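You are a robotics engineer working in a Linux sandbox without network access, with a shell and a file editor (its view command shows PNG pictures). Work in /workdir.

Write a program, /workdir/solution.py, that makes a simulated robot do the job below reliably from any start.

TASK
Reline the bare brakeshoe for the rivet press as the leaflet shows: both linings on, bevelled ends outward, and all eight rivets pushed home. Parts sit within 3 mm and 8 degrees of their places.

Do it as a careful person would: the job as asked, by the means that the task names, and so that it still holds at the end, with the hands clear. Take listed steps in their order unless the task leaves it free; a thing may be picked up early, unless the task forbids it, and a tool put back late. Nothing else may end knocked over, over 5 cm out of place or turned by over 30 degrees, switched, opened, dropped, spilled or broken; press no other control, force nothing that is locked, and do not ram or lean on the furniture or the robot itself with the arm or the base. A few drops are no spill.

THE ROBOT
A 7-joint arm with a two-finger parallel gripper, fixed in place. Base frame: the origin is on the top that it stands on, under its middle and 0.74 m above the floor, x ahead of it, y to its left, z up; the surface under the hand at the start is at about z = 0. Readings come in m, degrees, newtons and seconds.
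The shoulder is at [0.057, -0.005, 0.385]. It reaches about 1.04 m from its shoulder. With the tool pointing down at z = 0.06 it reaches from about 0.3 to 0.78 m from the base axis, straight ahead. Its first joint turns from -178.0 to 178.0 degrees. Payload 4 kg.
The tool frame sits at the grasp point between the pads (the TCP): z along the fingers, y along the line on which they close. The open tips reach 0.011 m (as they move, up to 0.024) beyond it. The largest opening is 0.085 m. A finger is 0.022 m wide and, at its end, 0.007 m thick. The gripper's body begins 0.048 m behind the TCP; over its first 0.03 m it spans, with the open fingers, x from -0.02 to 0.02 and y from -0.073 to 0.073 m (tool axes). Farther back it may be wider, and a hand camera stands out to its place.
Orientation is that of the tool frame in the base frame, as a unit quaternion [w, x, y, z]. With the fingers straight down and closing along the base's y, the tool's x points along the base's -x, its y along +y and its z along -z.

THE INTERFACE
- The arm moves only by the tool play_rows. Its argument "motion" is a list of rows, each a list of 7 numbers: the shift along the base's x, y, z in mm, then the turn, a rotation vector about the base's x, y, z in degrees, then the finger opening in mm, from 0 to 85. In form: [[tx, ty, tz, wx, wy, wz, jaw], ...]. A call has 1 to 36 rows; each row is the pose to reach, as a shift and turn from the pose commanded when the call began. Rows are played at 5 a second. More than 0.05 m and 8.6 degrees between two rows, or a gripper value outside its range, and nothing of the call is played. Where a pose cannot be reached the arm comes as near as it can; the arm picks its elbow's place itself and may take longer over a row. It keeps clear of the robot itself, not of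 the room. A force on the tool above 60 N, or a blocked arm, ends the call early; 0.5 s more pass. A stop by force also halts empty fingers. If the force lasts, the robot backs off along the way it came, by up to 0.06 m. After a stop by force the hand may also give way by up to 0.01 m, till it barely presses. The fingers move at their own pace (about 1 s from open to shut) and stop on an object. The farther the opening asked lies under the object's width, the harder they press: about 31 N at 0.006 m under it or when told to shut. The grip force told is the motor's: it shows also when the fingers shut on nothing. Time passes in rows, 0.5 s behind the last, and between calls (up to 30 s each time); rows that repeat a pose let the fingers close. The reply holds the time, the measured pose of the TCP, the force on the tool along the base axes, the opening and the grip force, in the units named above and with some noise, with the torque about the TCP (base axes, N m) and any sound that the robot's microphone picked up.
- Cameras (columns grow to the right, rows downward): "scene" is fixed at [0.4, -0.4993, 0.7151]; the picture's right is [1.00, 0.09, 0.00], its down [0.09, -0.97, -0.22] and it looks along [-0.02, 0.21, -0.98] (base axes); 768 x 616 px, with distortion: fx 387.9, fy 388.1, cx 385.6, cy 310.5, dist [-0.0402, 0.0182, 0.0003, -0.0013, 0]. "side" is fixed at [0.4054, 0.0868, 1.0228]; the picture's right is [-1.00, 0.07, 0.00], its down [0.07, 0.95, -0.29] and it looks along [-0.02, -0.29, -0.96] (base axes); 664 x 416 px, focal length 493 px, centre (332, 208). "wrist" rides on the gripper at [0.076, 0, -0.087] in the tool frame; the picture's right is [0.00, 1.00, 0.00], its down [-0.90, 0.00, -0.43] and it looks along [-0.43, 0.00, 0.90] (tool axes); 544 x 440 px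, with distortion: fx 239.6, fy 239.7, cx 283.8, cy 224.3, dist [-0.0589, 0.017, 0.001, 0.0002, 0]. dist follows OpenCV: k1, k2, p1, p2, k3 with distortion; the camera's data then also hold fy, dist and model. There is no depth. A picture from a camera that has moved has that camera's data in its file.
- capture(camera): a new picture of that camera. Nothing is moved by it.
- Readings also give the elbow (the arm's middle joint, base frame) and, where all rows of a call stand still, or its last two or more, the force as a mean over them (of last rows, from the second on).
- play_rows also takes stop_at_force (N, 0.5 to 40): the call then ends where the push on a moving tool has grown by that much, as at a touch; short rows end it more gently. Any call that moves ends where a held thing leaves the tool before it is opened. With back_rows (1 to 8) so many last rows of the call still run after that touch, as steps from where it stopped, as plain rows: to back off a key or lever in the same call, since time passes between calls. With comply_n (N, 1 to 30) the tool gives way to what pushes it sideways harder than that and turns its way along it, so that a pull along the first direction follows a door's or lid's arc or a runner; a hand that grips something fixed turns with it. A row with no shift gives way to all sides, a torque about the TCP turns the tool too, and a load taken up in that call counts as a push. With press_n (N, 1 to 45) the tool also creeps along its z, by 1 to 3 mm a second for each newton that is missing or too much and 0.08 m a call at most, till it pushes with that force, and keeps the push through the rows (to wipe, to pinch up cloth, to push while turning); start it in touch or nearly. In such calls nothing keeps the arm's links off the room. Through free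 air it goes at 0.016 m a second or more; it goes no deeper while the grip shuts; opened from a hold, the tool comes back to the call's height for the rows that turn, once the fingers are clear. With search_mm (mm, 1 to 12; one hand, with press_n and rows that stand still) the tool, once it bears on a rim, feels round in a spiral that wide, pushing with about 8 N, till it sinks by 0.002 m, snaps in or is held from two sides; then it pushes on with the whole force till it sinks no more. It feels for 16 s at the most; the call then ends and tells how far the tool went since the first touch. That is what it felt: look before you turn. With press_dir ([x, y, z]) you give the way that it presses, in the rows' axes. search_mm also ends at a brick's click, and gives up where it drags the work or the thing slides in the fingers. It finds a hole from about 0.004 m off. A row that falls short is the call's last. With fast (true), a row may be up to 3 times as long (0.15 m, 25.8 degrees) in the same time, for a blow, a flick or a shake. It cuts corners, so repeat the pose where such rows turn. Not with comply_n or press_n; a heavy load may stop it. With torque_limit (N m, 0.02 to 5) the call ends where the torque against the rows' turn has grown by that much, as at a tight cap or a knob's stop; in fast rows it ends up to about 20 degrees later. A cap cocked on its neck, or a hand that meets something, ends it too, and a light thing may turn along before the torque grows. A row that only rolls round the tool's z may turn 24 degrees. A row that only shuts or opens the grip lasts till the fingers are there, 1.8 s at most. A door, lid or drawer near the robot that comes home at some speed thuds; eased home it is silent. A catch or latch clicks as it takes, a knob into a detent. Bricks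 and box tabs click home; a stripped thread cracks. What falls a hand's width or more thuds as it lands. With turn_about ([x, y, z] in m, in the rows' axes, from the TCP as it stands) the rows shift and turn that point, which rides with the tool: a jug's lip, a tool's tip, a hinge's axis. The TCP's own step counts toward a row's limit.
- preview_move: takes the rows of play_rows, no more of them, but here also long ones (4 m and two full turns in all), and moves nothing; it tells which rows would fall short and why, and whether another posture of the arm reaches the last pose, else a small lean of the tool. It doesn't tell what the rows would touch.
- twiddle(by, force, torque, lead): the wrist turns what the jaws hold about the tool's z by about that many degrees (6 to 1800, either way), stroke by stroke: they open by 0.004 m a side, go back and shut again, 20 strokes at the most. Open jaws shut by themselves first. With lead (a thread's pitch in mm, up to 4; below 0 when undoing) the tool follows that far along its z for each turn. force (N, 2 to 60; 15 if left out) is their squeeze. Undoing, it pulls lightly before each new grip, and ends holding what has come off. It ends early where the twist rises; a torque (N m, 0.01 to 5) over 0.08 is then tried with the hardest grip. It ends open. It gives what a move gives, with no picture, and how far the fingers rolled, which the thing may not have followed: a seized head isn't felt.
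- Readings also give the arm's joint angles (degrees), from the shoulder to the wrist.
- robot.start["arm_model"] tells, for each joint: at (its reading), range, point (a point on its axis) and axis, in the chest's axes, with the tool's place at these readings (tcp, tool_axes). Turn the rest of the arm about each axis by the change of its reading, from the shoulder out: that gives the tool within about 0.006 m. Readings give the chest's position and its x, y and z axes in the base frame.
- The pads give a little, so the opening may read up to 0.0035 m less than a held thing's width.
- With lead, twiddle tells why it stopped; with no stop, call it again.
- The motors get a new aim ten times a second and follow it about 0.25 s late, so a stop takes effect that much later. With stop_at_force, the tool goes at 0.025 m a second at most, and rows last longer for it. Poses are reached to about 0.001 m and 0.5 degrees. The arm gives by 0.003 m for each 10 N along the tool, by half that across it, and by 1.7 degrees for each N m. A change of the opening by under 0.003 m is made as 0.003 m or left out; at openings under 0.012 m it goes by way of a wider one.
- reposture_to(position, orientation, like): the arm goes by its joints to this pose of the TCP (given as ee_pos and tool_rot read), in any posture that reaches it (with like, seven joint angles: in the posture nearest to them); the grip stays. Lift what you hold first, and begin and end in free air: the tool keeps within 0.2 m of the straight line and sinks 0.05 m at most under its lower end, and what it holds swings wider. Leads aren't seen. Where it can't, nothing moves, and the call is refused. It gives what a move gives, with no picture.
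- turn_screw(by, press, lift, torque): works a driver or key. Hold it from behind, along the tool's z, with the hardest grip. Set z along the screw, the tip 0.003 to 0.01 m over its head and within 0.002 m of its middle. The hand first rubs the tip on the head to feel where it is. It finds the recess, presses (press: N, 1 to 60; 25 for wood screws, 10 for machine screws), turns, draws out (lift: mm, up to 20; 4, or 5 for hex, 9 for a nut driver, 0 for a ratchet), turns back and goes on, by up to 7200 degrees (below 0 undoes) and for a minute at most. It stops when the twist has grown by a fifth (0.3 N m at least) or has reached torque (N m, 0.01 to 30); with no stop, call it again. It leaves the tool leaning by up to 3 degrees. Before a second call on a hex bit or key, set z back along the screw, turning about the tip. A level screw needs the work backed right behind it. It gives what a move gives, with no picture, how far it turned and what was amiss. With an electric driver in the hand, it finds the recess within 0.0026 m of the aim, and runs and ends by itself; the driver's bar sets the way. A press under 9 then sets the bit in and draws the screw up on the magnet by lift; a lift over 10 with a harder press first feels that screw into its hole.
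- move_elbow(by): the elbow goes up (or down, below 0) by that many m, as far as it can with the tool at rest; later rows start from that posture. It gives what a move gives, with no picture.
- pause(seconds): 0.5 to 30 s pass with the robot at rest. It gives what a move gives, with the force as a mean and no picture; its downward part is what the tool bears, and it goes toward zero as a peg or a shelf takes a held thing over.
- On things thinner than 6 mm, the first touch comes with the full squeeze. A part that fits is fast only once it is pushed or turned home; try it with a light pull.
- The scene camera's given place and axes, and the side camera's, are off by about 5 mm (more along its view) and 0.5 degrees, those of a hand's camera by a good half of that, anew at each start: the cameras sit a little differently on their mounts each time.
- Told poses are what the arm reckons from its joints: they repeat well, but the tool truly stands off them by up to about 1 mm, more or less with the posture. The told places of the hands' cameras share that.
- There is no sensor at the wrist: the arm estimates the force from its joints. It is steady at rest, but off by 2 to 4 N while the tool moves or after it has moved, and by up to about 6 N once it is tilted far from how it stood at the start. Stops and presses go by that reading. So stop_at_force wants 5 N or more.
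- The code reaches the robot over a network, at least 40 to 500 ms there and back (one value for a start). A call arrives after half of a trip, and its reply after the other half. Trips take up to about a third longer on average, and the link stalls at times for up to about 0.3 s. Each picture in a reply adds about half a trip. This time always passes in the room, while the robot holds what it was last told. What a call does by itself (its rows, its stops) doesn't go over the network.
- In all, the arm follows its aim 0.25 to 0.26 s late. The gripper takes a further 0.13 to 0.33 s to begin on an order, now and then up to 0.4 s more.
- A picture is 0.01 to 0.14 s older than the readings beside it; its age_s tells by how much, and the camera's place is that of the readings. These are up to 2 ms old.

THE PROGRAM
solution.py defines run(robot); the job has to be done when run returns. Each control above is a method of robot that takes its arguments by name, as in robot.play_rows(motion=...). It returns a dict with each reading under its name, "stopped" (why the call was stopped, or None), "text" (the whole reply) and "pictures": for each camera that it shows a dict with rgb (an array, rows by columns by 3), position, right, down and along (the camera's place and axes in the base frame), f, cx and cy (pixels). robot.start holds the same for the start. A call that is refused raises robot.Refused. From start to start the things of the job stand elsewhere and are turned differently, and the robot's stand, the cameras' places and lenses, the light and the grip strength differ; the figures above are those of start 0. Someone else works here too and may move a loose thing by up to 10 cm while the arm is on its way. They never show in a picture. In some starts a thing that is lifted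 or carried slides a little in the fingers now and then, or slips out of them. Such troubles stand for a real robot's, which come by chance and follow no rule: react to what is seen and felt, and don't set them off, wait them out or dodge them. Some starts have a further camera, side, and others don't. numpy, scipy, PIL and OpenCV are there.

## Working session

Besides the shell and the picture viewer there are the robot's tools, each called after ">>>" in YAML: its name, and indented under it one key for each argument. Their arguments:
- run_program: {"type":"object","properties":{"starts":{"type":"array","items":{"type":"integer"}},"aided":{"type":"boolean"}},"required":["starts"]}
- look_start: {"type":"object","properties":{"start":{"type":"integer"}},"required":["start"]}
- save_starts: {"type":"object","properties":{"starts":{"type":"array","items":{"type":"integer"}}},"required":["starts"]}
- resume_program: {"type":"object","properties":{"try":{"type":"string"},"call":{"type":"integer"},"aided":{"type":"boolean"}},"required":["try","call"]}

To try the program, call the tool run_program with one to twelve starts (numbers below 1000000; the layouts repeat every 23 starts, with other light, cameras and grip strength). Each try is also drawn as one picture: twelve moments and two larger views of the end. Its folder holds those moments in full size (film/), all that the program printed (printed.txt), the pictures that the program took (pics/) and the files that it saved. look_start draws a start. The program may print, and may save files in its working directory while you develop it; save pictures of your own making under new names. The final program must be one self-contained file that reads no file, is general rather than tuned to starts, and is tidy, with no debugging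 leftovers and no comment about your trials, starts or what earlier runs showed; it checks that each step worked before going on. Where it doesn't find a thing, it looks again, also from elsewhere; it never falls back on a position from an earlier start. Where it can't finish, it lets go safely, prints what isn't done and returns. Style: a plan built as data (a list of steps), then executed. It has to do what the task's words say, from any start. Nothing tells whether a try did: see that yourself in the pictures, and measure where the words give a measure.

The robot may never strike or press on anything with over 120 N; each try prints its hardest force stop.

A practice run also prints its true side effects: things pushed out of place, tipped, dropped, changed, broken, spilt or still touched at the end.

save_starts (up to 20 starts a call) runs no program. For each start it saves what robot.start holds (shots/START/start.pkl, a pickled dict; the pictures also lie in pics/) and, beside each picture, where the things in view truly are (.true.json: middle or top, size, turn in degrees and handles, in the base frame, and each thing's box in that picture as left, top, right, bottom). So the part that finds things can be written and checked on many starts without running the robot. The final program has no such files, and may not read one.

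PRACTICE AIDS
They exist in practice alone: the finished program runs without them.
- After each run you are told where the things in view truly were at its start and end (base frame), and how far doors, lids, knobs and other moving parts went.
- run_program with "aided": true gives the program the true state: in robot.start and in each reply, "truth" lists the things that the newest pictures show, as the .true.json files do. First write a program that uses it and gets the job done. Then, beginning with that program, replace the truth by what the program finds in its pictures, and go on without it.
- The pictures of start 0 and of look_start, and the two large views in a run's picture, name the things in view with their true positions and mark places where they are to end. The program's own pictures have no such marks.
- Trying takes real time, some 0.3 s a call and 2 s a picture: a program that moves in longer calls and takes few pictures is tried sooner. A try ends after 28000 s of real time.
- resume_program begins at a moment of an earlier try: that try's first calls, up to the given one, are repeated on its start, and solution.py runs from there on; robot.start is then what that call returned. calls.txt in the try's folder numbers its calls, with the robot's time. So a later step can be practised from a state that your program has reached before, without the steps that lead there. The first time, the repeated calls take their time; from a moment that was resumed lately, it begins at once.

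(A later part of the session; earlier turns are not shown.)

```bash
cd /workdir && cat src/70_job.py
```

```text
# ---------------------------------------------------------------- the job

LEFT, RIGHT = -1, 1
SIDE_NAMES = {LEFT: "left", RIGHT: "right"}

# A sight: a point of the board's frame, the camera's distance, bearing and slant from it, maybe the hand's heading.
SHOE_SIGHTS = [((-40, 0, 80), 200, 180, 20, 180), ((0, 0, 80), 190, 90, 20, 90),
               ((30, 0, 80), 200, 45, 15, 30), ((0, 0, 80), 200, -90, 5, 90)]
SEARCH_AREAS = np.r_[cloud((-290, 0, 290), (-140, 110)), cloud((-470, 470), (-120, 110))]
AREA_HALF = 190
ON_SHOE = 60

# Where a rivet's end is tried, one after the other, round the place at which its hole is seen.
FEELS = [(0, 0), (1.6, 0), (-1.6, 0), (0, 1.4), (0, -1.4), (3.2, 0), (-3.2, 0),
         (1.8, 1.4), (1.8, -1.4), (-1.8, 1.4), (-1.8, -1.4)]


def area_sights(x, y):
    side = 1 if x > 0 else -1
    return [((x - 15 * side, y - 110, 20), 240, 90 + 30 * side, 15), ((x, y + 40, 20), 230, 90, 10),
            ((x, y + 40, 20), 230, 90 + 90 * side, 30), ((x, y + 20, 20), 230, -90 - 30 * side, 25)]


def lining_sights(side):
    return [(at(lining_seat(side)) * (0.8, 1, 1), 190, way * (90 - 20 * side), 22) for way in (1, -1)]


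def stray_sights(side):
    return [((35 * side, 0, 100), 190, way, slant) for way, slant in ((90, 35), (-90, 35), (90 - 90 * side, 45))]


def misfit(lining, side):
    """How far the bores of a lining (in the board's frame) stand beside the shoe's holes, and how far over them."""
    offsets = np.array([at(inv(lining_seat(side) @ bore) @ lining @ bore) for bore in BORES])
    return norm(offsets[:, :2]).max(), abs(offsets[:, 2]).max()


class Job:
    def __init__(self, robot):
        self.arm = Arm(robot)
        self.home = self.goal = self.arm.tool
        self.board = self.tint = None
        self.held = self.grip = None
        self.clutter, self.loose, self.bench_views = [], [], []
        self.failed, self.unconfirmed, self.vain_searches = [], [], 0
        self.laid = {}
        self.done = set()

    # Getting about

    def space(self, without=None):
        things = [carry(part.pose, part.body) for part in self.loose if part is not without]
        return Space(self.board, self.clutter + things, self.failed, self.arm.heading())

    def on_board(self, pose):
        return at(inv(self.board) @ pose)

    def free_path(self, goal):
        """The lowest route to a pose that keeps the hand and its load clear."""
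        space, boxes = self.space(), hand_boxes(max(self.arm.gap, self.arm.jaw))
        if self.held:
            load = carry(self.grip.pose, self.held.body)
            boxes = np.vstack([boxes, np.r_[load.min(0), load.max(0), 9]])
        wanted = np.minimum(np.minimum(space.room(self.arm.aim, boxes), space.room(goal, boxes)) - 3, 15)
        for level in range(110, 351, 30):
            path = self.arm.route(goal, level)
            if all((space.room(tool, boxes) >= wanted).all() for tool in path):
                break
        return path

    def untwist(self, goal):
        """Brings the arm into its plain posture, leading a flipped wrist through its straight position if need be."""
        for leans in ((22,), (52, 22)):
            for lean in leans:
                if not self.arm.follow(self.free_path(aloft(self.arm.aim, lean))) and self.arm.stopped:
                    raise Setback(self.arm.stopped)
                self.arm.raise_elbow()
            if self.arm.unwind(aloft(goal)) and not self.arm.twisted():
                return

    def travel(self, goal):
        self.arm.raise_elbow()
        self.goal, path = goal, self.free_path(goal)
        if (self.arm.twisted() and not near(self.arm.aim, goal, 60, 45)) or not self.arm.can_follow(path):
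            self.untwist(goal)
            path = self.free_path(goal)
        self.arm.go(path)

    def see(self, sights):
        """Pictures from those of the sights to which the camera can be brought."""
        views, yaw = [], bearing(self.board[:3, 0])
        self.arm.jaw = WIDE_OPEN
        for point, distance, side, slant, *heading in sights:
            target = carry(self.board, point)
            tool = self.space().viewpoint(self.arm.mount, target, distance, yaw + side, slant, *np.add(heading, yaw))
            if tool is not None:
                self.travel(tool)
                views.append(self.arm.look())
        return views

    # Finding things

    def bare(self, views):
        """The pictures without what covers the shoe."""
        hulls = [carry(self.board @ pose, Lining.hull) for pose in self.laid.values()]
        if self.held:
            hulls.append(carry(self.arm.tool @ self.grip.pose, self.held.hull))
        return [view.without(hulls) for view in views]

    def brass(self, views):
        return [Brass(view, self.tint) for view in views]

    def note_clutter(self, views):
        self.bench_views = (self.bench_views + views)[-16:]
        leaflet = leaflet_points(self.bench_views, self.board, self.tint)
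        self.clutter = [leaflet if len(leaflet) else self.clutter[0], cloth_points(self.bench_views, self.board)]

    def find_shoe(self):
        """Finds the shoe roughly in all cameras, then finely from close by."""
        if self.board is not None:
            self.travel(self.home)
        for aside in (0, 25, -25):
            self.arm.move(turn(z=aside) @ self.home, 40)
            overview = [self.arm.look(name) for name in self.arm.cameras]
            for self.board in shoe_guesses(overview, (300, 0), 750, 8):
                wide_leaflet = on_leaflet(np.arange(-BOARD_X, BOARD_X + 1, 20), np.arange(0, 320, 20))
                self.clutter = [carry(self.board @ shift(y=BOARD_Y[1]), wide_leaflet)]
                views = self.see([((0, 0, 60), 300, 90, 3)])
                for guess in shoe_guesses(views, at(self.board), 270, 3)[:1]:
                    self.board = fit_edges(views, SHOE_EDGES, guess, (20, 20, 4, 0.5, 0.5, 5))[0]
                    views += self.see(SHOE_SIGHTS)
                    board, mount, support = calibrate(views, self.board, self.arm.mount)
                    if support > 0.6 - 0.15 * len(self.laid):
                        self.board, self.arm.mount, self.tint = board, mount, board_tint(views, board)
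                        self.note_clutter(views)
                        self.clutter.append(cloth_points(views + overview, board))
                        return
                self.travel(self.home)
        raise Setback("the shoe is nowhere to be seen")

    def survey(self, centre):
        """Finds the loose parts round a place of the board's frame."""
        def inside(part, margin):
            return abs(self.on_board(part.pose)[:2] - centre).max() < AREA_HALF + margin

        def seated(pose):
            on_shoe = abs(norm(at(inv(self.board @ SHOE_AXIS) @ pose)) - LINING_RADIUS) < 6
            return on_shoe and any(near(pose, self.board @ laid, 80) for laid in self.laid.values())

        views = self.see(area_sights(*centre))
        if len(views) < 2:
            return
        linings = [part for part in map(Lining, find_linings(views)) if inside(part, 40) and not seated(part.pose)]
        maps = self.brass(view.without(carry(self.board, hull) for hull in SHOE_HULLS) for view in views)
        spots = brass_spots(maps, carry(self.board, floor_grid(centre, AREA_HALF)))
        found = linings + [Rivet(pose) for pose in find_rivets(maps, self.board, spots)]
        elsewhere = [part for part in self.loose if not inside(part, -30)]
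        self.loose = found + [part for part in elsewhere if not any(same(part, new) for new in found)]
        self.note_clutter(views)

    def find_parts(self, side):
        self.survey((295 * side, 60))

    def find_strays(self, side):
        """Finds the rivets that have come to rest on one half of the shoe."""
        views = self.see(stray_sights(side))
        mouths = [carry(self.board @ mouth, MOUTH_HULL) for mouth in MOUTHS]
        self.loose = [part for part in self.loose if isinstance(part, Lining) or at(part.pose)[2] < ON_SHOE]
        if views:
            spots = brass_spots(self.brass(view.without(mouths) for view in views), carry(self.board, SHOE_BACK))
            poses = find_rivets(self.brass(views), self.board, spots)
            self.loose += [Rivet(pose) for pose in poses if abs(self.on_board(pose)[1]) < HALF_WIDTH + 8]

    def check_side(self, side):
        """Looks at one half of the shoe, and notes whether its lining and each of its rivets are in place."""
        pictures = self.see(lining_sights(side))
        if not pictures:
            raise Setback("the camera can't be brought over the shoe")
        seat = self.board @ lining_seat(side)
        for views in [pictures] + [[view] for view in pictures]:
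            seen = [Lining(pose) for pose in find_linings(views, [seat]) if near(pose, seat, 45)][:1]
            if seen:
                break
        board = self.confirm_shoe([view.without(carry(lining.pose, lining.hull) for lining in seen) for view in views])
        beside, over = misfit(inv(board) @ seen[0].pose, side) if seen else (np.inf, np.inf)
        riveted = any(Step(Job.insert_rivet, side, bore) in self.done for bore in range(len(BORES)))
        self.loose = [part for part in self.loose if not any(same(part, lining) for lining in seen)]
        if beside < (3 if riveted else 2) and over < 2.8:
            self.laid[side] = inv(self.board) @ seen[0].pose
            self.done.add(Step(Job.lay_lining, side))
            self.check_bores(side, range(len(BORES)), views)
        else:
            self.laid.pop(side, None)
            self.loose += seen
            self.done -= {step for step in PLAN if step.side == side and step.action is not Job.find_parts}

    def check_bores(self, side, bores, views):
        maps, strays = self.brass(views), [part.pose for part in self.loose if isinstance(part, Rivet)]
        for bore in bores:
            mouth = self.mouth(side, bore)
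            blocked = any(norm(carry(stray, RIVET_MIDDLE) - at(mouth)) < 16 for stray in strays)
            share = 0 if blocked else brass_in_bore(maps, mouth)
            if share is not None and share > 0.4:
                self.done.add(Step(Job.insert_rivet, side, bore))
            elif share is not None:
                self.done -= {Step(Job.insert_rivet, side, bore), Step(Job.push_rivet, side, bore)}

    def confirm_shoe(self, views):
        """The board's pose as these pictures show it; the known one if they show little of it."""
        slack = 3, 3, 0.1, 0.02, 0.02, 0.5
        board, support = fit_edges(self.bare(views), SHOE_EDGES, self.board, slack, (4, 3, 2, 1.5))
        if support < 0.2:
            raise Setback("the shoe is not where it was")
        return board if support > 0.55 else self.board

    def confirm_lining(self, side, view):
        """Takes the pose of a lining on the shoe anew from a picture."""
        pose, support = fit_lining([view], self.board @ self.laid[side], (3, 3, 1.5, 0.5, 0.5, 1), (5, 4, 3, 2, 1.5))
        if support < 0.5 or misfit(inv(self.board) @ pose, side)[0] > 4:
            raise Setback("the lining is not where it was")
        self.laid[side] = inv(self.board) @ pose

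    def mouth(self, side, bore):
        return self.board @ self.laid[side] @ BORES[bore]

    # Handling

    def best_move(self, parts, goal):
        """The easiest move with one of these parts, passing over those for which the arm has no posture."""
        for _ in range(4):
            move = cheapest(self.space(part).plan(part, goal, 3) for part in parts)
            if move is None or self.arm.can_reach(move.tool):
                break
            self.failed.append(move.tool)
        return move

    def choose(self, kind, side, goal):
        """The easiest move with a part of this kind: one on the shoe, else one from this side.

        Searches if need be, and from other places after a search in vain. A doubtful part is the last resort.
        """
        def rank(part):
            x, _, z = self.on_board(part.pose)
            return z < ON_SHOE, x * side < -CRADLE_X

        def doubtful(part):
            return sum(same(part, other) for other in self.unconfirmed) > 1

        last_place = self.on_board(self.failed[-1])[:2] if self.failed else (295 * side, 60)
        areas = sorted(SEARCH_AREAS * 0.85 ** (self.vain_searches % 3), key=lambda area: norm(area - last_place))
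        while True:
            parts = [part for part in self.loose if isinstance(part, kind) and not (areas and doubtful(part))]
            for _, group in itertools.groupby(sorted(parts, key=rank), rank):
                move = self.best_move(list(group), goal)
                if move:
                    return move
            if not areas:
                self.vain_searches += 1
                raise Setback(f"no {kind.name} is within reach")
            self.survey(areas.pop(0))

    def check_load(self):
        if abs(self.arm.gap - self.grip.width) > 3.5:
            raise Setback(f"the {self.held.name} is not in the fingers as it should be")

    def pick_up(self, move):
        arm, part, grip = self.arm, move.part, move.grip
        arm.jaw = grip.opening
        self.travel(lifted(move.tool, STANDOFF))
        pose, found = part.refit(arm.look(), self.tint, move.tool @ grip.pose)
        if not found:
            self.unconfirmed.append(part)
            raise Setback(f"the {part.name} is not where it was")
        tool = grip.tool(pose)
        arm.move(lifted(tool, 18))
        arm.touch(lifted(tool, -4 if grip.on_floor else 0), 6 if grip.on_floor else 8)
        if not near(arm.aim, tool, 4.5 if grip.on_floor else 2.5):
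            raise Setback(f"the fingers met something beside the {part.name}")
        if arm.stopped:
            arm.move(lifted(arm.aim, 0.6))
        arm.grip(part.width - 12)
        self.loose.remove(part)
        self.held, self.grip = part, replace(grip)
        if arm.touch(lifted(arm.aim, STANDOFF), 15) > 5:
            self.let_go()
            raise Setback(f"the {part.name} did not come up")
        self.check_load()

    def inspect_load(self):
        """Looks at how the held part sits in the fingers. Gives the picture."""
        self.check_load()
        view = self.arm.look()
        heads = [carry(self.mouth(step.side, step.bore), MOUTH_HULL)
                 for step in self.done if step.action is Job.insert_rivet]
        plain = view.without(heads) if isinstance(self.held, Rivet) else view
        pose, found = self.held.refit_held(plain, self.tint, view.tool @ self.grip.pose)
        if not found:
            raise Setback(f"the {self.held.name} has shifted in the fingers")
        self.grip.pose = inv(view.tool) @ pose
        return view

    def bring(self, goal, height):
        """Carries the held part to this height over the easiest of its goal's poses. Gives that pose and a picture."""
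        for _ in range(3):
            target = self.space().placing(self.grip, goal(self.grip))[1]
            if target is None:
                break
            hover = target @ shift(z=height)
            if near(self.arm.aim, self.grip.tool(hover), 20, 25):
                self.arm.move(self.grip.tool(hover))
            else:
                self.travel(self.grip.tool(hover))
            view = self.inspect_load()
            if near(view.tool @ self.grip.pose, hover, 8, 6):
                return target, view
        raise Setback(f"the {self.held.name} can't be placed as it is held")

    def let_go(self, direction=UP):
        self.arm.grip(min(max(self.grip.opening, self.arm.gap + 8), WIDE_OPEN))
        self.held = self.grip = None
        self.arm.move(shift(*direction * STANDOFF) @ self.arm.aim)

    def lower(self, tool, direction=UP):
        """Sets the held part down at about this pose of the tool, by touch."""
        self.arm.move(shift(*direction * 9) @ tool)
        self.arm.touch(shift(*direction * -8) @ tool)
        self.let_go(direction)

    def put_down(self, stop):
        """Puts the held part on the board, and looks at how it has come to rest."""
        if isinstance(stop, Rivet) and not stop.stands:
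            target = self.space().placing(self.grip, stop.alike())[1]
            if target is None:
                raise Setback("the rivet can't be put down as it is held")
            self.travel(lifted(self.grip.tool(target), STANDOFF))
        else:
            target = self.bring(lambda grip: stop.alike(), STANDOFF)[0]
        self.lower(self.grip.tool(target))
        self.survey(self.on_board(stop.pose)[:2] - (0, 30))

    def fetch(self, kind, side, goal):
        """Gets a part into the hand with a grip that suits the goal."""
        for _ in range(6):
            move = self.choose(kind, side, goal)
            self.pick_up(move)
            if move.stop is None:
                return
            self.put_down(move.stop)
        raise Setback(f"no good grip on a {kind.name} was found")

    # Assembling

    def lay_lining(self, side):
        """Lays a lining on its holes, a hair inward so that it doesn't ride up on the cradle's end stop."""
        def goal(grip):
            return [] if grip.rough else [self.board @ lining_seat(side) @ along_lining(-0.25)]

        self.fetch(Lining, side, goal)
        seat = self.bring(goal, 16)[0]
        self.lower(self.grip.tool(seat), axis(seat))
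        self.check_side(side)
        if side not in self.laid:
            raise Setback("the lining does not lie on its holes")

    def insert_rivet(self, side, bore):
        def goal(grip):
            suits = protrusion(grip) > 10.5 and not grip.rough
            return spun(self.mouth(side, bore) @ shift(z=SHANK_END - 10)) if suits else []

        arm = self.arm
        self.fetch(Rivet, side, goal)
        for feel in FEELS:
            target, view = self.bring(goal, 24)
            in_bore = inv(self.mouth(side, bore)) @ target
            self.confirm_lining(side, view.without([carry(view.tool @ self.grip.pose, Rivet.hull)]))
            to_hole = at(inv(self.laid[side] @ BORES[bore]) @ lining_seat(side) @ BORES[bore])[:2]
            entry = self.mouth(side, bore) @ shift(*to_hole / 2) @ in_bore @ shift(*feel, 10)
            arm.move(self.grip.tool(entry @ shift(z=5)))
            left = arm.touch(self.grip.tool(entry @ shift(z=1.5 - protrusion(self.grip))))
            self.check_load()
            if left < 2.5:
                return self.let_go(axis(entry))
            arm.move(self.grip.tool(entry @ shift(z=5)))
        raise Setback("the rivet does not find its hole")

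    def push_rivet(self, side, bore):
        """Pushes on the head with shut fingers till they bear on the lining."""
        arm, mouth = self.arm, self.mouth(side, bore)
        tips = [(abs(lean) / 8, between_pads(0, lean, 6 * np.sign(lean), 5 * sin(abs(lean))))
                for lean in range(-30, 31, 10)]
        choices = [(drawback, [pose @ shift(z=height) @ inv(tip) for height in (6, STANDOFF)], pose @ inv(tip))
                   for drawback, tip in tips for pose in spun(mouth)]
        tool = self.space().easiest([(drawback + abs(winding(tool) - arm.heading()) / 120, needs, tool)
                                     for drawback, needs, tool in choices], 0)[1]
        if tool is None:
            raise Setback("the rivet's head is out of reach")
        over = shift(*axis(mouth) * STANDOFF) @ tool
        arm.jaw = 0
        self.travel(over)
        for force in (12, 20, 28):
            arm.touch(shift(*axis(mouth) * -12) @ tool, force)
            height = carry(inv(mouth) @ arm.tool, tip_corners(0))[:, 2].min()
            arm.move(over)
            if height < 2:
                break
        arm.grip(60)
        view = arm.look()
        self.confirm_lining(side, view)
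        self.check_bores(side, [bore], [view])
        if height >= 2 or Step(Job.insert_rivet, side, bore) not in self.done:
            raise Setback("the rivet is not home")

    # Setbacks

    def free_hand(self):
        """Backs off, and puts what is still in the fingers down on the board."""
        arm = self.arm
        if self.held and arm.gap < arm.jaw + 2:
            self.held = self.grip = None
        arm.follow(straight(arm.aim, within_reach(lifted(arm.aim, STANDOFF)), 10))
        if self.held:
            space = self.space()
            spots = space.free_spots(self.held) or [self.board @ shift(y=112, z=BOARD_TOP)]
            stops = [pose for stop in self.held.stops(spots) for pose in stop.alike()]
            target = space.placing(self.grip, stops)[1]
            upright = tool_pose(at(spots[0]) + 35 * UP, (0, 0, 0), bearing(spots[0][:3, 0]))
            tool = upright if target is None else self.grip.tool(target)
            self.travel(shift(z=40) @ tool)
            arm.touch(shift(z=-15) @ tool)
            self.let_go()

    def recover(self, side):
        """Frees the hand, and looks again at all that a setback may have changed."""
        places = [self.arm.tool]
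        self.failed.append(self.goal)
        self.free_hand()
        if Step(Job.find_shoe) not in self.done:
            return
        if not near(self.arm.tool, places[0], 80):
            places.append(self.arm.tool)
        for place in places:
            self.survey(np.minimum(self.on_board(place)[:2], (np.inf, 80)))
        if norm(self.on_board(places[0])[:2]) < 200:
            self.find_strays(side)
            self.done.discard(Step(Job.find_shoe))
            self.check_side(side)
            self.done.add(Step(Job.find_shoe))

    def withdraw(self):
        if self.board is not None:
            self.free_hand()
            self.travel(self.home)


@dataclass(frozen=True)
class Step:
    action: object
    side: int = None
    bore: int = None

    def perform(self, job):
        self.action(job, *(value for value in (self.side, self.bore) if value is not None))

    def __str__(self):
        number = self.bore is not None and str(self.bore + 1)
        return " ".join(filter(None, [self.action.__name__.replace("_", " "), number, SIDE_NAMES.get(self.side)]))


def make_plan():
    steps = [Step(Job.find_shoe), Step(Job.find_parts, RIGHT), Step(Job.find_parts, LEFT)]
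    for side in (LEFT, RIGHT):
        steps.append(Step(Job.lay_lining, side))
        for bore in range(len(BORES)):
            steps += [Step(Job.insert_rivet, side, bore), Step(Job.push_rivet, side, bore)]
    return steps + [Step(Job.check_side, RIGHT), Step(Job.check_side, LEFT)]


PLAN = make_plan()
TRIES = 10


def run(robot):
    job, tries, troubled = Job(robot), Counter(), False
    while (todo := [step for step in PLAN if step not in job.done]) and tries[todo[0]] < TRIES:
        step = todo[0]
        try:
            if troubled:
                troubled = False
                job.recover(step.side)
            else:
                step.perform(job)
                job.done.add(step)
        except (Setback, robot.Refused) as setback:
            print(f"{step}: {setback}")
            tries[step] += 1
            troubled = True
    for _ in range(TRIES):
        try:
            job.withdraw()
            break
        except (Setback, robot.Refused) as setback:
            print(f"withdraw: {setback}")
    print("Not done: " + ", ".join(map(str, todo)) if todo else "The shoe is relined.")
```

```bash
cd /workdir && cat runs/042_start148/printed.txt | cut -c1-300; sed -n '570,660p' runs/042_start148/calls.txt | cut -c1-200; wc -l runs/042_start148/calls.txt
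```

```text
lay lining left: stopped in row 6: the held thing left the tool; the commanded pose is now the measured one
lay lining right: no lining is within reach
lay lining right: no lining is within reach
lay lining right: the arm fell short
lay lining right: the arm fell short
lay lining right: the arm fell short
lay lining right: the arm fell short
lay lining right: the arm fell short
lay lining right: the arm fell short
lay lining right: the arm fell short
lay lining right: the arm fell short
Not done: lay lining right, insert rivet 1 right, push rivet 1 right, insert rivet 2 right, push rivet 2 right, insert rivet 3 right, push rivet 3 right, insert rivet 4 right, push rivet 4 right, check side right, check side left
570 1178.9 s play_rows
571 1179.5 s capture
572 1184.4 s preview_move
573 1190.4 s play_rows
574 1192.9 s play_rows
575 1193.5 s capture
576 1196.7 s move_elbow
577 1197.3 s preview_move
578 1199.8 s play_rows
579 1200.4 s capture
580 1201.3 s preview_move
581 1204.3 s play_rows
582 1204.8 s capture
583 1205.6 s preview_move
584 1211.7 s play_rows
585 1214.3 s play_rows
586 1214.9 s capture
587 1219.9 s preview_move
588 1223.2 s play_rows
589 1227.2 s play_rows
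590 1228.9 s move_elbow
591 1232.0 s play_rows
592 1241.5 s play_rows
593 1243.0 s pause
594 1244.9 s play_rows
595 1246.2 s move_elbow
596 1247.8 s play_rows
597 1249.4 s pause
598 1250.8 s move_elbow
599 1252.8 s play_rows
600 1254.4 s pause
601 1255.7 s move_elbow
602 1257.1 s play_rows
603 1258.7 s pause
604 1260.0 s move_elbow
605 1262.2 s play_rows
606 1263.8 s pause
607 1265.6 s play_rows
608 1267.0 s move_elbow
609 1268.4 s play_rows
610 1270.0 s pause
611 1271.3 s move_elbow
612 1273.2 s play_rows
613 1274.9 s pause
614 1276.2 s move_elbow
615 1277.6 s play_rows
616 1279.2 s pause
617 1280.5 s move_elbow
618 1282.5 s play_rows
619 1284.1 s pause
620 1285.9 s play_rows
621 1287.2 s move_elbow
622 1288.8 s play_rows
623 1290.4 s pause
624 1291.7 s move_elbow
625 1293.7 s play_rows
626 1295.3 s pause
627 1296.7 s move_elbow
628 1298.4 s play_rows
629 1300.1 s pause
630 1301.5 s move_elbow
631 1303.4 s play_rows
632 1305.0 s pause
633 1306.8 s play_rows
634 1308.3 s move_elbow
635 1309.9 s play_rows
636 1311.6 s pause
637 1312.9 s move_elbow
638 1315.0 s play_rows
639 1316.6 s pause
640 1318.0 s move_elbow
641 1320.0 s play_rows
642 1321.6 s pause
643 1322.9 s move_elbow
644 1324.8 s play_rows
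645 1326.4 s pause
646 1328.3 s play_rows
647 1329.8 s move_elbow
648 1331.8 s play_rows
649 1333.1 s move_elbow
650 1335.0 s play_rows
651 1336.7 s pause
652 1338.0 s move_elbow
653 1339.9 s play_rows
654 1341.3 s move_elbow
655 1343.3 s play_rows
656 1344.8 s pause
657 1346.8 s play_rows
658 1348.3 s move_elbow
659 1350.3 s play_rows
660 1351.6 s move_elbow
684 runs/042_start148/calls.txt
```

```bash
cd /workdir && cat src/20_view.py src/40_parts.py
```

```text
# ---------------------------------------------------------------- pictures

class View:
    """A picture with its camera's lens and pose; for the wrist camera also the hand's state."""

    def __init__(self, picture, tool=None, gap=None, mount=None):
        self.rgb = np.asarray(picture["rgb"], np.float32)
        self.focus = np.array([picture["f"], picture.get("fy", picture["f"])])
        self.centre = np.array([picture["cx"], picture["cy"]]) - 0.5
        self.dist = np.array(picture.get("dist", np.zeros(5)), float)
        self.tool, self.gap = tool, gap
        self.camera = told_camera(picture)
        self.open = np.zeros(self.rgb.shape[:2], np.float32)
        self.open[3:-3, 3:-3] = 1
        if tool is not None:
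            self.seat(mount)

    def seat(self, mount):
        """Places the camera on the hand, and blanks what the gripper hides."""
        self.camera = self.tool @ mount
        self.open[3:-3, 3:-3] = 1
        self.open = self.without(carry(self.tool, hull) for hull in finger_hulls(self.gap)).open

    def without(self, hulls):
        """The picture with these convex things blanked."""
        view = copy.copy(self)
        view.open = self.open.copy()
        for hull in hulls:
            cv2.fillConvexPoly(view.open, cv2.convexHull(np.round(self.project(hull)).astype(np.int32)), 0)
        return view

    def project(self, points, camera=None):
        camera = self.camera if camera is None else camera
        local = (points - at(camera)) @ camera[:3, :3]
        depth = np.maximum(local[..., 2], 1)
        x, y = np.clip(local[..., 0] / depth, -9, 9), np.clip(local[..., 1] / depth, -9, 9)
        r2 = np.minimum(x * x + y * y, 4)
        k1, k2, p1, p2, k3 = self.dist
        gain = 1 + r2 * (k1 + r2 * (k2 + r2 * k3))
        bent = (x * gain + 2 * p1 * x * y + p2 * (r2 + 2 * x * x), y * gain + p1 * (r2 + 2 * y * y) + 2 * p2 * x * y)
        return np.stack(bent, -1) * self.focus + self.centre

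    def rays(self, pixels):
        """The slopes of the pixels' rays in the camera's frame."""
        return cv2.undistortPoints(((pixels - self.centre) / self.focus)[:, None], np.eye(3), self.dist)[:, 0]

    def read(self, layer, points):
        """A layer's values at these points, and whether the picture shows them."""
        pixels = self.project(points)
        return sample(layer, pixels), sample(self.open, pixels) > 0.99

    def blueness(self):
        """How much bluer each pixel is than the bench's wood, which is the warmest large thing in any light."""
        red, _, blue = cv2.split(cv2.GaussianBlur(self.rgb, (0, 0), 1))
        balance = (blue - red) / (blue + red + 10)
        return balance - np.percentile(balance, 5)

    def tints(self):
        """For each pixel its yellowness, its redness and its brightness."""
        red, green, blue = cv2.split(np.log(cv2.GaussianBlur(self.rgb, (0, 0), 0.8) + 8))
        return np.dstack([green - blue, red - green, green])

    def lightness(self):
        return np.log(self.rgb.mean(2) + 10)


def told_camera(picture):
    pose = shift(*np.array(picture["position"]) * 1000)
    left, _, right = np.linalg.svd(np.c_[picture["right"], picture["down"], picture["along"]])
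    pose[:3, :3] = left @ right
    return pose


def finger_hulls(gap):
    """Corners of the convex pieces of the gripper that the wrist camera sees."""
    tip, half = tip_reach(gap), gap / 2
    hulls = [cloud((-22, 22), (-75, 75), (-75, -46))]
    for side in (-1, 1):
        pieces = (cloud((-11.5, 11.5), (half - 0.3, half + 8.5), (tip - 40, tip + 1)),
                  cloud((-9, 9), (half, half + 16), (tip - 40, tip - 3)),
                  np.r_[cloud((-16, 16), (half, half + 22), (tip - 50, tip - 35)),
                        cloud((-21, 21), (4, 75), (-70, -60)),
                        cloud((-16, 16), (half + 36,), (tip - 42,))])
        hulls += [piece * (1, side, 1) for piece in pieces]
    return hulls


def sample(layer, pixels):
    if layer.ndim == 3:
        return np.stack([sample(layer[..., k], pixels) for k in range(layer.shape[2])], -1)
    return ndimage.map_coordinates(layer, [pixels[..., 1], pixels[..., 0]], order=1, mode="nearest")


def vote(views, layers, points):
    """The mean of the layers at these points over the pictures that show them, and the number of those."""
    values, seen = np.array([view.read(layer, points) for view, layer in zip(views, layers)]).swapaxes(0, 1)
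    return (values * seen).sum(0) / np.maximum(seen.sum(0), 1), seen.sum(0)


def ramp(value, low, high):
    return np.clip((value - low) / (high - low), 0, 1)


def disc(width):
    return cv2.getStructuringElement(cv2.MORPH_ELLIPSE, (width, width))


def prominence(layer, width):
    """How far spots that are narrower than this stand out from all round them."""
    ground = cv2.erode(layer, disc(width))
    for _ in range(2 * width):
        ground = np.minimum(cv2.dilate(ground, np.ones((3, 3))), layer)
    return layer - ground


def specks(layer, width):
    """The layer without its patches that are longer than this."""
    _, labels, stats, _ = cv2.connectedComponentsWithStats((layer > 0.15).astype(np.uint8))
    return layer * (stats[:, 2:4].max(1) <= width)[labels]


def peaks(score, spacing, least):
    """The cells of the local maxima of a map, best first."""
    cells = np.argwhere((score == ndimage.maximum_filter(score, spacing)) & (score > least))
    return sorted(map(tuple, cells), key=lambda cell: -score[cell])


# ---------------------------------------------------------------- edge models
# A model is an array with one row for each edge point: its place, its tangent, the normal of its face,
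# the normal of the narrow flank below it, and how squarely (a cosine) the face has to be seen for the
# edge to count. Where a flank is only just in view, its upper edge is lost beside its lower one.

def edge(points, tangents, normals, facing, flank=(0, 0, 0)):
    return np.c_[np.hstack(np.broadcast_arrays(points, tangents, normals, flank)), np.full(len(points), facing)]


def line_edge(a, b, count, normal, facing=0.3, flank=(0, 0, 0)):
    a, b = np.array(a, float), np.array(b, float)
    return edge(np.linspace(a, b, count + 2)[1:-1], unit(b - a), normal, facing, flank)


def arc_edge(radius, angles, y, normal=None, facing=0.35, flank=(0, 0, 0)):
    normal = on_arc(1, angles, 0) if normal is None else normal
    return edge(on_arc(radius, angles, y), on_arc(1, angles + 90, 0), normal, facing, flank)


def circle_edge(radius, count, facing=0.45):
    angles = np.arange(count) * 360 / count
    spokes = np.c_[cos(angles), sin(angles), 0 * angles]
    return edge(spokes * radius, np.cross(UP, spokes), UP, facing)


def posed(pose, model):
    directions = model[:, 3:12].reshape(-1, 3) @ pose[:3, :3].T
    return np.c_[carry(pose, model[:, :3]), directions.reshape(-1, 9), model[:, 12]]


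def cradle_model():
    edges = []
    for a in (-1, 1):
        edges.append(line_edge((a * CRADLE_X, -CRADLE_Y, CRADLE_TOP), (a * CRADLE_X, CRADLE_Y, CRADLE_TOP), 16, UP))
        edges += [line_edge((a * CRADLE_X, b, CRADLE_TOP), (a * 100, b, CRADLE_TOP), 9, UP)
                  for b in (-CRADLE_Y, CRADLE_Y)]
    return np.vstack(edges)


def shoe_model():
    edges = [posed(SHOE_AXIS, arc_edge(SHOE_RADIUS, np.linspace(-42, 42, 50), y)) for y in (-HALF_WIDTH, HALF_WIDTH)]
    holes = [posed(mouth @ shift(z=SHOE_RADIUS - LINING_RADIUS), circle_edge(HOLE_RADIUS, 14)) for mouth in MOUTHS]
    return np.vstack(edges + holes + [cradle_model()])


def lining_outline():
    slope, edges = on_arc(1, LINING_ARC + 18, 0), []
    square_end, thin_end = on_arc(1, -LINING_ARC - 90, 0), on_arc(1, LINING_ARC + 90, 0)
    for radius, angle, *face in ((LINING_RADIUS, -LINING_ARC, on_arc(1, -LINING_ARC, 0), 0.15),
                                 (SHOE_RADIUS, -LINING_ARC, square_end, 0.15),
                                 (BEVEL_RADIUS, BEVEL_END, slope, 0.15, thin_end),
                                 (SHOE_RADIUS, BEVEL_END, thin_end, 0)):
        edges.append(line_edge(on_arc(radius, angle, -HALF_WIDTH), on_arc(radius, angle, HALF_WIDTH), 20, *face))
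    for y in (-HALF_WIDTH, HALF_WIDTH):
        flank = (0, np.sign(y), 0)
        bevel = on_arc(LINING_RADIUS, BEVEL_START, y), on_arc(BEVEL_RADIUS, LINING_ARC, y)
        edges += [arc_edge(LINING_RADIUS, np.linspace(1 - LINING_ARC, BEVEL_START - 0.5, 30), y, flank=flank),
                  arc_edge(SHOE_RADIUS, np.linspace(1 - LINING_ARC, LINING_ARC - 1, 30), y, flank, 0),
                  line_edge(*bevel, 6, slope, 0.15, flank)]
    return posed(shift(z=-LINING_RADIUS), np.vstack(edges))


def pad_model(gap):
    """The pale side faces of the two finger pads, in the tool's frame."""
    tip, edges = tip_reach(gap), []
    for side in (-1, 1):
        inner, outer = side * (gap / 2 + 1.3), side * (gap / 2 + 6.7)
        edges += [line_edge((PAD_HALF, y, tip), (PAD_HALF, y, tip - PAD_LENGTH), 14, (1, 0, 0)) for y in (inner, outer)]
        edges.append(line_edge((PAD_HALF, inner, tip - PAD_LENGTH), (PAD_HALF, outer, tip - PAD_LENGTH), 8, (1, 0, 0)))
    return np.vstack(edges)


SHOE_EDGES = shoe_model()
BORE_EDGES = np.vstack([posed(bore, circle_edge(BORE_RADIUS, 18, 0.25)) for bore in BORES])
LINING_EDGES = np.r_[lining_outline(), BORE_EDGES]


@dataclass
class Match:
    """Where a picture shows edges near those of a model."""
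    rows: np.ndarray
    pixels: np.ndarray
    across: np.ndarray
    expected: int

    def misses(self, view, points, camera=None):
        return ((view.project(points[self.rows], camera) - self.pixels) * self.across).sum(1)


def match_edges(view, model, reach, contrast=7):
    """Looks for a colour step within reach (pixels) of each visible point of a posed model."""
    pixels = view.project(model[:, :3])
    to_camera = unit(at(view.camera) - model[:, :3])
    face, flank = (to_camera * model[:, 6:9]).sum(1), (to_camera * model[:, 9:12]).sum(1)
    rows = np.flatnonzero((face > model[:, 12]) & ((flank <= 0) | (flank > 0.4)) & (sample(view.open, pixels) > 0.99))
    pixels = pixels[rows]
    along = unit(view.project(model[rows, :3] + 0.3 * model[rows, 3:6]) - pixels)
    across = along[:, ::-1] * (-1, 1)
    offsets = np.arange(-reach - 1.5, reach + 1.6, 0.5)
    line = pixels[:, None] + across[:, None] * offsets[:, None]
    colours = sum(sample(view.rgb, line + k * along[:, None]) for k in (-0.6, 0.6)) / 2
    steps = norm(colours[:, 4:] - colours[:, :-4])
    offsets, before, step, after = offsets[3:-3], steps[:, :-2], steps[:, 1:-1], steps[:, 2:]
    crest = (step >= before) & (step > after) & (step > contrast) & (sample(view.open, line[:, 3:-3]) > 0.99)
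    best = (crest * step * np.exp(-0.5 * (offsets / reach) ** 2)).argmax(1)
    pick = np.arange(len(rows)), best
    offset = offsets[best] + 0.25 * (before - after)[pick] / np.minimum((before - 2 * step + after)[pick], -1e-6)
    found = crest[pick]
    return Match(rows[found], (pixels + across * offset[:, None])[found], across[found], len(rows))


def settle(misses, change, slack, tolerance):
    """A few robust Gauss-Newton steps; slack is how far each unknown may stray from zero."""
    slack = np.maximum(np.array(slack, float), 1e-4)
    error = misses(change)
    slopes = np.stack([(misses(change + step) - error) / 0.01 for step in np.eye(len(change)) * 0.01], 1)
    step = np.zeros(len(change))
    for _ in range(6):
        weighted = slopes.T / (1 + ((error + slopes @ step) / tolerance) ** 2)
        step = -np.linalg.solve(weighted @ slopes + np.diag(slack ** -2), weighted @ error + change / slack ** 2)
    return change + step


def best_of(fits):
    """The best of several fits; each begins with its pose and its merit."""
    return max(fits, key=lambda fit: fit[1], default=(None, 0))


def edge_support(views, model, contrast=7):
    """The share of a posed model's edges that the pictures confirm."""
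    matches = [match_edges(view, model, 1.5, contrast) for view in views]
    misses = np.concatenate([match.misses(view, model[:, :3]) for view, match in zip(views, matches)])
    return np.exp(-0.5 * (misses / 0.7) ** 2).sum() / max(sum(match.expected for match in matches), len(model) / 4)


def fit_edges(views, model, guess, slack, reaches=(6, 4, 3, 2, 1.5)):
    """Fits a model's pose to pictures. Gives the pose and its support."""
    change = np.zeros(6)

    def misses(trial):
        points = carry(nudge(guess, trial), model[:, :3])
        return np.concatenate([match.misses(view, points) for view, match in zip(views, matches)])

    for reach in reaches:
        matches = [match_edges(view, posed(nudge(guess, change), model), reach) for view in views]
        change = settle(misses, change, slack, reach / 4)
    return nudge(guess, change), edge_support(views, posed(nudge(guess, change), model))


# ---------------------------------------------------------------- finding linings

LINING_SEEN = 0.6


def lining_guesses(view):
    """Poses for each four dark spots that are spaced like a lining's bores."""
    pits = cv2.morphologyEx(cv2.GaussianBlur(view.lightness(), (0, 0), 1), cv2.MORPH_BLACKHAT, disc(31))
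    warm = ramp(view.blueness(), 0.2, 0.1)
    tan = np.maximum(cv2.blur(warm, (31, 31)), cv2.blur(warm, (9, 9))) > 0.6
    cells = peaks(cv2.GaussianBlur(pits, (0, 0), 3) * view.open * tan, 15, 0.2)[:50]
    spots = np.array(cells, float).reshape(-1, 2)[:, ::-1]
    pairs = [(a, b) for a, b in itertools.combinations(spots, 2) if 16 < norm(b - a) < 80]
    bores = np.array([at(BORES[k]) for k in (2, 0, 1, 3)]) * (1, 1, 0)
    for (a, b), (c, d) in itertools.combinations(pairs, 2):
        c, d = (c, d) if (b - a) @ (d - c) > 0 else (d, c)
        along, across = (c + d - a - b) / 2, (b + d - a - c) / 2
        area = along[1] * across[0] - along[0] * across[1]
        if norm(b - a - d + c) < 0.4 * norm(across) and 1.2 < abs(area) / (across @ across) < 3.4:
            rays = view.rays(np.array([a, b, c, d] if area > 0 else [b, a, d, c]))
            _, turns, places, errors = cv2.solvePnPGeneric(bores, rays, np.eye(3), None, flags=cv2.SOLVEPNP_IPPE)
            for rotation, place, error in zip(turns, places, np.ravel(errors)):
                pose = view.camera @ shift(*place.ravel()) @ turn(*np.degrees(rotation.ravel())) @ shift(z=5)
                if error * view.focus[0] < 2 and 0 < at(pose)[2] < 135 and axis(pose)[2] > 0.4:
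                    yield pose


def fit_lining(views, guess, slack, reaches=(6, 4, 3, 2, 1.5)):
    """A lining's pose and its support. Its sides match anywhere along its arc, so the bores have to match too."""
    pose, support = fit_edges(views, LINING_EDGES, guess, slack, reaches)
    return pose, min(support, edge_support(views, posed(pose, BORE_EDGES), contrast=20))


def fit_either_way(views, guess):
    """The better of the two ways round that a lining may lie: its pose and its support."""
    fits = [fit_lining(views, guess @ turn(z=spin), (5, 5, 5, 5, 5, 5)) for spin in (0, 180)]
    return max(fits, key=lambda fit: edge_support(views, posed(fit[0], LINING_EDGES)))


def find_linings(views, hints=()):
    """The poses of the linings that lie face up in these pictures. Hints are poses at which one is expected."""
    def rough_poses():
        for view in views:
            for guess in lining_guesses(view):
                for start in (guess, shift(*at(guess)) @ turn(z=bearing(guess[:3, 0]))):
                    if not any(near(start, pose, 40) and support > 0.75 for pose, support in fits):
                        pose, support = fit_lining([view], start, (8, 8, 12, 10, 10, 6), (8, 6, 4, 3, 2))
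                        if support > 0.4:
                            yield pose

    fits, found = [], []
    for pose in itertools.chain(hints, rough_poses()):
        fits.append(fit_either_way(views, pose))
    for pose, support in sorted(fits, key=lambda fit: -fit[1]):
        if support > LINING_SEEN and not any(near(pose, other, 40) for other in found):
            found.append(pose)
    return found


# ---------------------------------------------------------------- finding rivets

def cylinder(radius, low, high, count=24):
    rim = circle_edge(radius, count)[:, :3]
    return np.r_[rim + low * UP, rim + high * UP]


RIVET_HULLS = (cylinder(HEAD_RADIUS, -HEAD_HALF, HEAD_HALF),
               np.r_[cylinder(SHANK_RADIUS, CHAMFER - SHANK_END, -HEAD_HALF),
                     cylinder(SHANK_RADIUS - CHAMFER, -SHANK_END, 0, 12)])
RIVET_MIDDLE = -8 * UP
RIVET_TOP = cylinder(HEAD_RADIUS + 0.5, HEAD_HALF, HEAD_HALF + 4)


def standing(place):
    return shift(*place) @ shift(z=SHANK_END)


def head_down(place):
    return shift(*place) @ shift(z=HEAD_HALF) @ turn(y=180)


def lying(place, yaw):
    """A rivet on its side, with its head towards this bearing."""
    return shift(*place) @ turn(z=yaw) @ shift(-RIVET_MIDDLE[2], 0, HEAD_RADIUS + 0.2) @ turn(y=81)


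def inside_rivet(view, pose, pixels):
    """How far each pixel lies inside the outline of a rivet at this pose."""
    head, end = view.project(carry(pose, [(0, 0, 0), (0, 0, -SHANK_END)]))
    angles = bearing(end - head) + np.arange(0, 360, 15)
    normals = np.array([cos(angles), sin(angles)])
    spread = normals.T @ pixels.T
    outlines = [(view.project(carry(pose, hull)) @ normals).max(0) for hull in RIVET_HULLS]
    return np.maximum(*((outline[:, None] - spread).min(0) for outline in outlines))


class Brass:
    """Where a picture shows brass: yellower than the board, a pale sheen beside that, or a small glint."""

    def __init__(self, view, board_tint, glints=True):
        yellow, red, bright = cv2.split(view.tints() - board_tint)
        matt = ramp(yellow, 0.1, 0.3)
        pale = ramp(-red, -0.03, 0) * ramp(yellow, -0.3, -0.15) * cv2.dilate(matt, disc(9))
        sheen = pale * ramp(cv2.morphologyEx(bright, cv2.MORPH_TOPHAT, disc(11)), 0.04, 0.12)
        white = ramp(bright, 0, 0.1) * ramp(-red, 0.02, 0.06) * ramp(yellow, -0.45, -0.35)
        burnt_out, rise = ramp(view.rgb[..., 1], 246, 252), prominence(bright, 31)
        glint = specks(white * ramp(rise, 0.06, 0.16), 45) + specks(burnt_out * ramp(rise, 0.04, 0.1), 45)
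        self.view = view
        self.share = np.minimum(matt + (sheen + glint) * glints, 1)

    def patch(self, pose, radius=19):
        """The pixels round a rivet, with their shares of brass."""
        middle = carry(pose, RIVET_MIDDLE)
        half = int(min(radius * self.view.focus[0] / max(carry(inv(self.view.camera), middle)[2], 60), 50))
        offsets = cloud(range(-half, half + 1), range(-half, half + 1))
        pixels = np.round(self.view.project(middle)) + offsets[norm(offsets) <= half]
        pixels = pixels[sample(self.view.open, pixels) > 0.99]
        return self.view, pixels, sample(self.share, pixels)


def rivet_score(patches, pose):
    """How much brass a rivet at this pose explains, and its support: 1 if brass fills its outline and ends there."""
    depth = np.concatenate([inside_rivet(view, pose, pixels) for view, pixels, _ in patches])
    share = np.concatenate([share for _, _, share in patches])
    cover, halo = ramp(depth, -1, 1), (depth > -4.5) & (depth < -2)
    gain = cover @ (2 * share - cover)
    return gain, gain / max(cover @ cover, 60) - 2 * share[halo].sum() / max(halo.sum(), 1)


def fit_rivet(maps, guess, slack):
    """Fits a rivet's outline to the brass. Gives the pose, the brass explained and the support."""
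    patches = [brass.patch(guess) for brass in maps]
    change = np.zeros(6)

    def misses(trial):
        return np.concatenate([ramp(inside_rivet(view, nudge(guess, trial), pixels), -softness, softness) - share
                               for view, pixels, share in patches])

    for softness in (3, 3, 2, 2, 1.5, 1, 1, 1):
        change = settle(misses, change, slack, 2)
    return nudge(guess, change), *rivet_score(patches, nudge(guess, change))


def brass_spots(maps, floor):
    """The places of a grid over which the pictures agree on brass, best first."""
    views, layers = [brass.view for brass in maps], [np.log(brass.share + 0.05) for brass in maps]
    score = 0
    for height in (3, 7, 12, 17, 22):
        agreed, count = vote(views, layers, floor + height * UP)
        score = np.maximum(score, ndimage.gaussian_filter(np.exp(agreed) * (count > 1), 1.5))
    return [floor[cell] for cell in peaks(score, 7, 0.25)[:24]]


def rivet_at(maps, place):
    """The best of the ways that a rivet may rest at a place, as fit_rivet gives it."""
    patches = [brass.patch(standing(place), 25) for brass in maps]
    on_side = [lying(place, yaw) @ shift(z=slide) for yaw in range(0, 360, 20) for slide in (-6, 0)]
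    on_side = sorted(on_side, key=lambda pose: -rivet_score(patches, pose)[0])
    reverse = next(pose for pose in on_side if axis(pose) @ axis(on_side[0]) < 0)
    fits = [fit_rivet(maps, pose, (4, 4, 2, 1, 1, 0)) for pose in (standing(place), head_down(place))]
    fits += [fit_rivet(maps, pose, (2, 4, 4, 15, 3, 0)) for pose in (on_side[0], reverse)]
    pose, gain, support = best_of(fits)
    aslant = [shift(*at(pose)) @ turn(z=yaw) @ turn(y=tilt) for yaw in range(0, 360, 30) for tilt in (30, 55, 120)]
    likeliest = max(aslant + [pose], key=lambda guess: rivet_score(patches, guess)[0])
    propped = fit_rivet(maps, likeliest, (4, 4, 4, 20, 20, 0))
    return propped if propped[1] > 1.05 * gain + 10 and propped[2] > 0.55 else (pose, gain, support)


def grounded(pose, board):
    """A rivet's pose, set down on the table, the board or the cradle plate if it is nearly there."""
    lowest = carry(inv(board) @ pose, np.vstack(RIVET_HULLS))[:, 2].min()
    drop = min((lowest - floor for floor in (0, BOARD_TOP, CRADLE_TOP)), key=abs)
    return shift(z=-drop) @ pose if abs(drop) < 5 else pose


def in_hole(pose):
    """Whether a rivet (in the board's frame) stands in one of the shoe's holes."""
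    return any(norm(at(inv(mouth) @ pose)[:2]) < 4 and angle_between(axis(mouth), axis(pose)) < 40 for mouth in MOUTHS)


def find_rivets(maps, board, places):
    """The poses of the loose rivets at these places, the surest first."""
    fits = [rivet_at(maps, place) for place in places]
    found = []
    for pose, _, support in sorted(fits, key=lambda fit: -fit[1]):
        if support > 0.4 and all(norm(carry(pose, RIVET_MIDDLE) - carry(other, RIVET_MIDDLE)) > 11 for other in found):
            found.append(grounded(pose, board))
    return [pose for pose in found if not in_hole(inv(board) @ pose)]


def brass_in_bore(maps, bore):
    """The share of a bore's mouth that shows brass, or glares as brightly as the lining round it; None if hidden."""
    mouth = carry(bore, np.vstack([cylinder(radius, -1, -1, 8) for radius in (1.5, 3, 4)]))
    surround, layers = carry(bore, cylinder(BORE_RADIUS + 3, 0, 0)), []
    for brass in maps:
        lightness = brass.view.lightness()
        lining = np.percentile(brass.view.read(lightness, surround)[0], 75)
        layers.append(np.maximum(brass.share, lightness > lining - 0.15))
    share, count = vote([brass.view for brass in maps], layers, mouth)
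    return np.average(share, weights=count) if count.mean() > 0.7 else None
```

```bash
cd /workdir && cat dev/build.sh; ls dev; cat dev/trace.py dev/recorder.py 2>/dev/null | head -150; cat dev/ldrops.py
```

```text
cd /workdir; cat src/*.py "$@" dev/trace.py dev/rec.py > solution.py; python -m py_compile solution.py; rm -rf __pycache__
ba.py
build.sh
drops.py
dump.py
e1.py
e2.py
e3.py
e4.py
e5.py
flip.py
j.py
ld.py
ldrops.py
m1.py
m2.py
m3.py
m4.py
mont.py
n.sh
rec.py
s.py
stuck.py
sub.py
t1.py
t10.py
t11.py
t12.py
t13.py
t14.py
t2.py
t20.py
t21.py
t22.py
t23.py
t24.py
t25.py
t26.py
t27.py
t28.py
t29.py
t3.py
t30.py
t31.py
t32.py
t33.py
t34.py
t35.py
t36.py
t37.py
t38.py
t39.py
t4.py
t40.py
t41.py
t42.py
t43.py
t44.py
t45.py
t46.py
t47.py
t48.py
t49.py
t5.py
t50.py
t51.py
t52.py
t53.py
t54.py
t55.py
t56.py
t57.py
t58.py
t59.py
t6.py
t60.py
t61.py
t62.py
t63.py
t64.py
t65.py
t66.py
t67.py
t7.py
t8.py
t9.py
tidy1.py
tidy2.py
trace.py
v1.py
v2.py
v3.py
vis.py
xlib.py
# ---- development tracing
def _d(a,b):
    m=inv(a)@b; return '%s %s'%(at(m),turn_of(m))
import sys as _sys, functools as _ft
def _wrap(name,show,callers=None):
    owner,attr=(globals()[name.split('.')[0]],name.split('.')[1]) if '.' in name else (None,name)
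    f=getattr(owner,attr) if owner else globals()[attr]
    @_ft.wraps(f)
    def g(*a,**k):
        who=_sys._getframe(1).f_code.co_name; r=f(*a,**k); globals()['_who']=who
        if callers is None or who not in callers: print(who+'>'+attr,show(r,*a,**k))
        return r
    setattr(owner,attr,g) if owner else globals().__setitem__(attr,g)
def _mk(kind,r,g): REC.mark(kind,pose=r[0],guess=g,who=_who,rest=r[1:]); return ''
_wrap('fit_edges',lambda r,v,m,g,*a:_mk('lin' if m is LINING_EDGES else 'shoe',r,g)+'%s sup %.2f'%(_d(g,r[0]),r[1]),('find_linings','fit_lining','refit_held','<listcomp>','<genexpr>'))
_wrap('fit_rivet',lambda r,m,g,*a:_mk('riv',r,g)+'%s gain %.0f sup %.2f'%(_d(g,r[0]),r[1],r[2]),('rivet_at','refit_held','<listcomp>','<genexpr>'))
def _held(kind):
    def f(r,s,v,t,g):
        globals()['_who']='refit_held'; return _mk(kind,r,g)+'%s %s'%(_d(g,r[0]),r[1])+(' sup %.2f'%edge_support([v],posed(r[0],LINING_EDGES)) if kind=='lin' else '')
    return f
_wrap('Rivet.refit_held',_held('riv')); _wrap('Lining.refit_held',_held('lin'))
_wrap('fit_lining',lambda r,v,g,*a:_mk('lin',r,g)+'%s sup %.2f'%(_d(g,r[0]),r[1]),('rough_poses','<genexpr>','<listcomp>','fit_either_way','refit_held'))
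_wrap('find_linings',lambda r,v,h=():[_mk('lin',(p,1),h[0])+_d(h[0],p) for p in r if near(p,h[0],45)],('survey',))
_wrap('calibrate',lambda r,v,b,m:(REC.mark('cal',board=r[0],mount=r[1]),at(r[0]),_d(m,r[1]),'%.2f'%r[2])[1:])
_wrap('board_tint',lambda r,*a:REC.mark('tint',tint=r))
_wrap('misfit',lambda r,*a:'%.2f %.2f'%r,('confirm_lining',))
_wrap('brass_in_bore',lambda r,m,b:(REC.mark('bore',pose=b,share=r,views=len(m)),r and round(r,2))[1])
def _lam(g): return np.degrees(np.arctan2(-g.pose[0,2],-g.pose[2,2]))
_wrap('Job.choose',lambda m,s,*a:'%s at %s tilt %.0f cost %.1f lam %.0f w%d stop %s j %s'%(m.part.name,s.on_board(m.part.pose),angle_between(axis(m.part.pose),UP),m.cost,_lam(m.grip),m.grip.width,m.stop and (s.on_board(m.stop.pose),getattr(m.stop,'tilt','')),np.round(plain_posture(m.tool))))
_wrap('Job.survey',lambda r,s,c:'%s: '%np.round(c)+' '.join('%s%s%d'%(p.name[0],s.on_board(p.pose).round().astype(int),angle_between(axis(p.pose),UP)) for p in s.loose))
_wrap('Arm.touch',lambda r,s,g,*a:'%s left %.1f'%(bool(s.stopped),r))
_wrap('Arm.grip',lambda r,s,o:'%.0f gap %.1f'%(o,s.gap),('let_go','push_rivet'))
_wrap('Arm.unwind',lambda r,s,g:np.round(s.joints))
_re=Arm.raise_elbow
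def _r(s):
    j=np.round(s.joints); _re(s)
    if abs(j[2])>40: print('travel>raise_elbow',j,np.round(s.joints))
Arm.raise_elbow=_r
_perform=Step.perform
def _p(s,job): print('== STEP',s,'t=%.0f'%[l[2]['t'] for l in REC.log if 't' in l[2]][-1]); REC.mark('step',text=str(s)); _perform(s,job)
Step.perform=_p

# ---- development: let linings fall on their way
import random as _random
_rng=None; _left={LEFT:4,RIGHT:4}; _go=Arm.go; _job=[]; _fetch=Job.fetch; _plan=[None]
def fetch(s,kind,side,goal):
    global _rng
    _rng=_rng or _random.Random(int(abs(at(s.board)[0]*1000))); _job[:]=[s]; _plan[0]=None; s.failed.clear() if _left.pop('x',0) else None
    _fetch(s,kind,side,goal)
    if kind is Lining and _left[side]: _left[side]-=1; _plan[0]=0
Job.fetch=fetch
def go(s,poses):
    if _plan[0] is not None and _job[0].held:
        if _plan[0]==0 or at(inv(_job[0].board)@poses[-1])[1]**2<900:
            _plan[0]=None; k=_rng.randrange(len(poses)//4,len(poses)); _go(s,poses[:k]+[between(([s.aim]+poses)[k],poses[k],_rng.random())])
            s.grip(80); _left['x']=1; print('DROPPED 0',_job[0].on_board(s.tool)); raise Setback('test drop')
        _plan[0]-=1
    _go(s,poses)
Arm.go=go
PLAN=[s for s in PLAN if s.bore is None]
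SEARCH_AREAS=SEARCH_AREAS[:6]
_choose=Job.choose
def choose(s,*a):
    try: return _choose(s,*a)
    except Setback as e:
        if 'within reach' in str(e): raise RuntimeError(e)
        raise
Job.choose=choose
```

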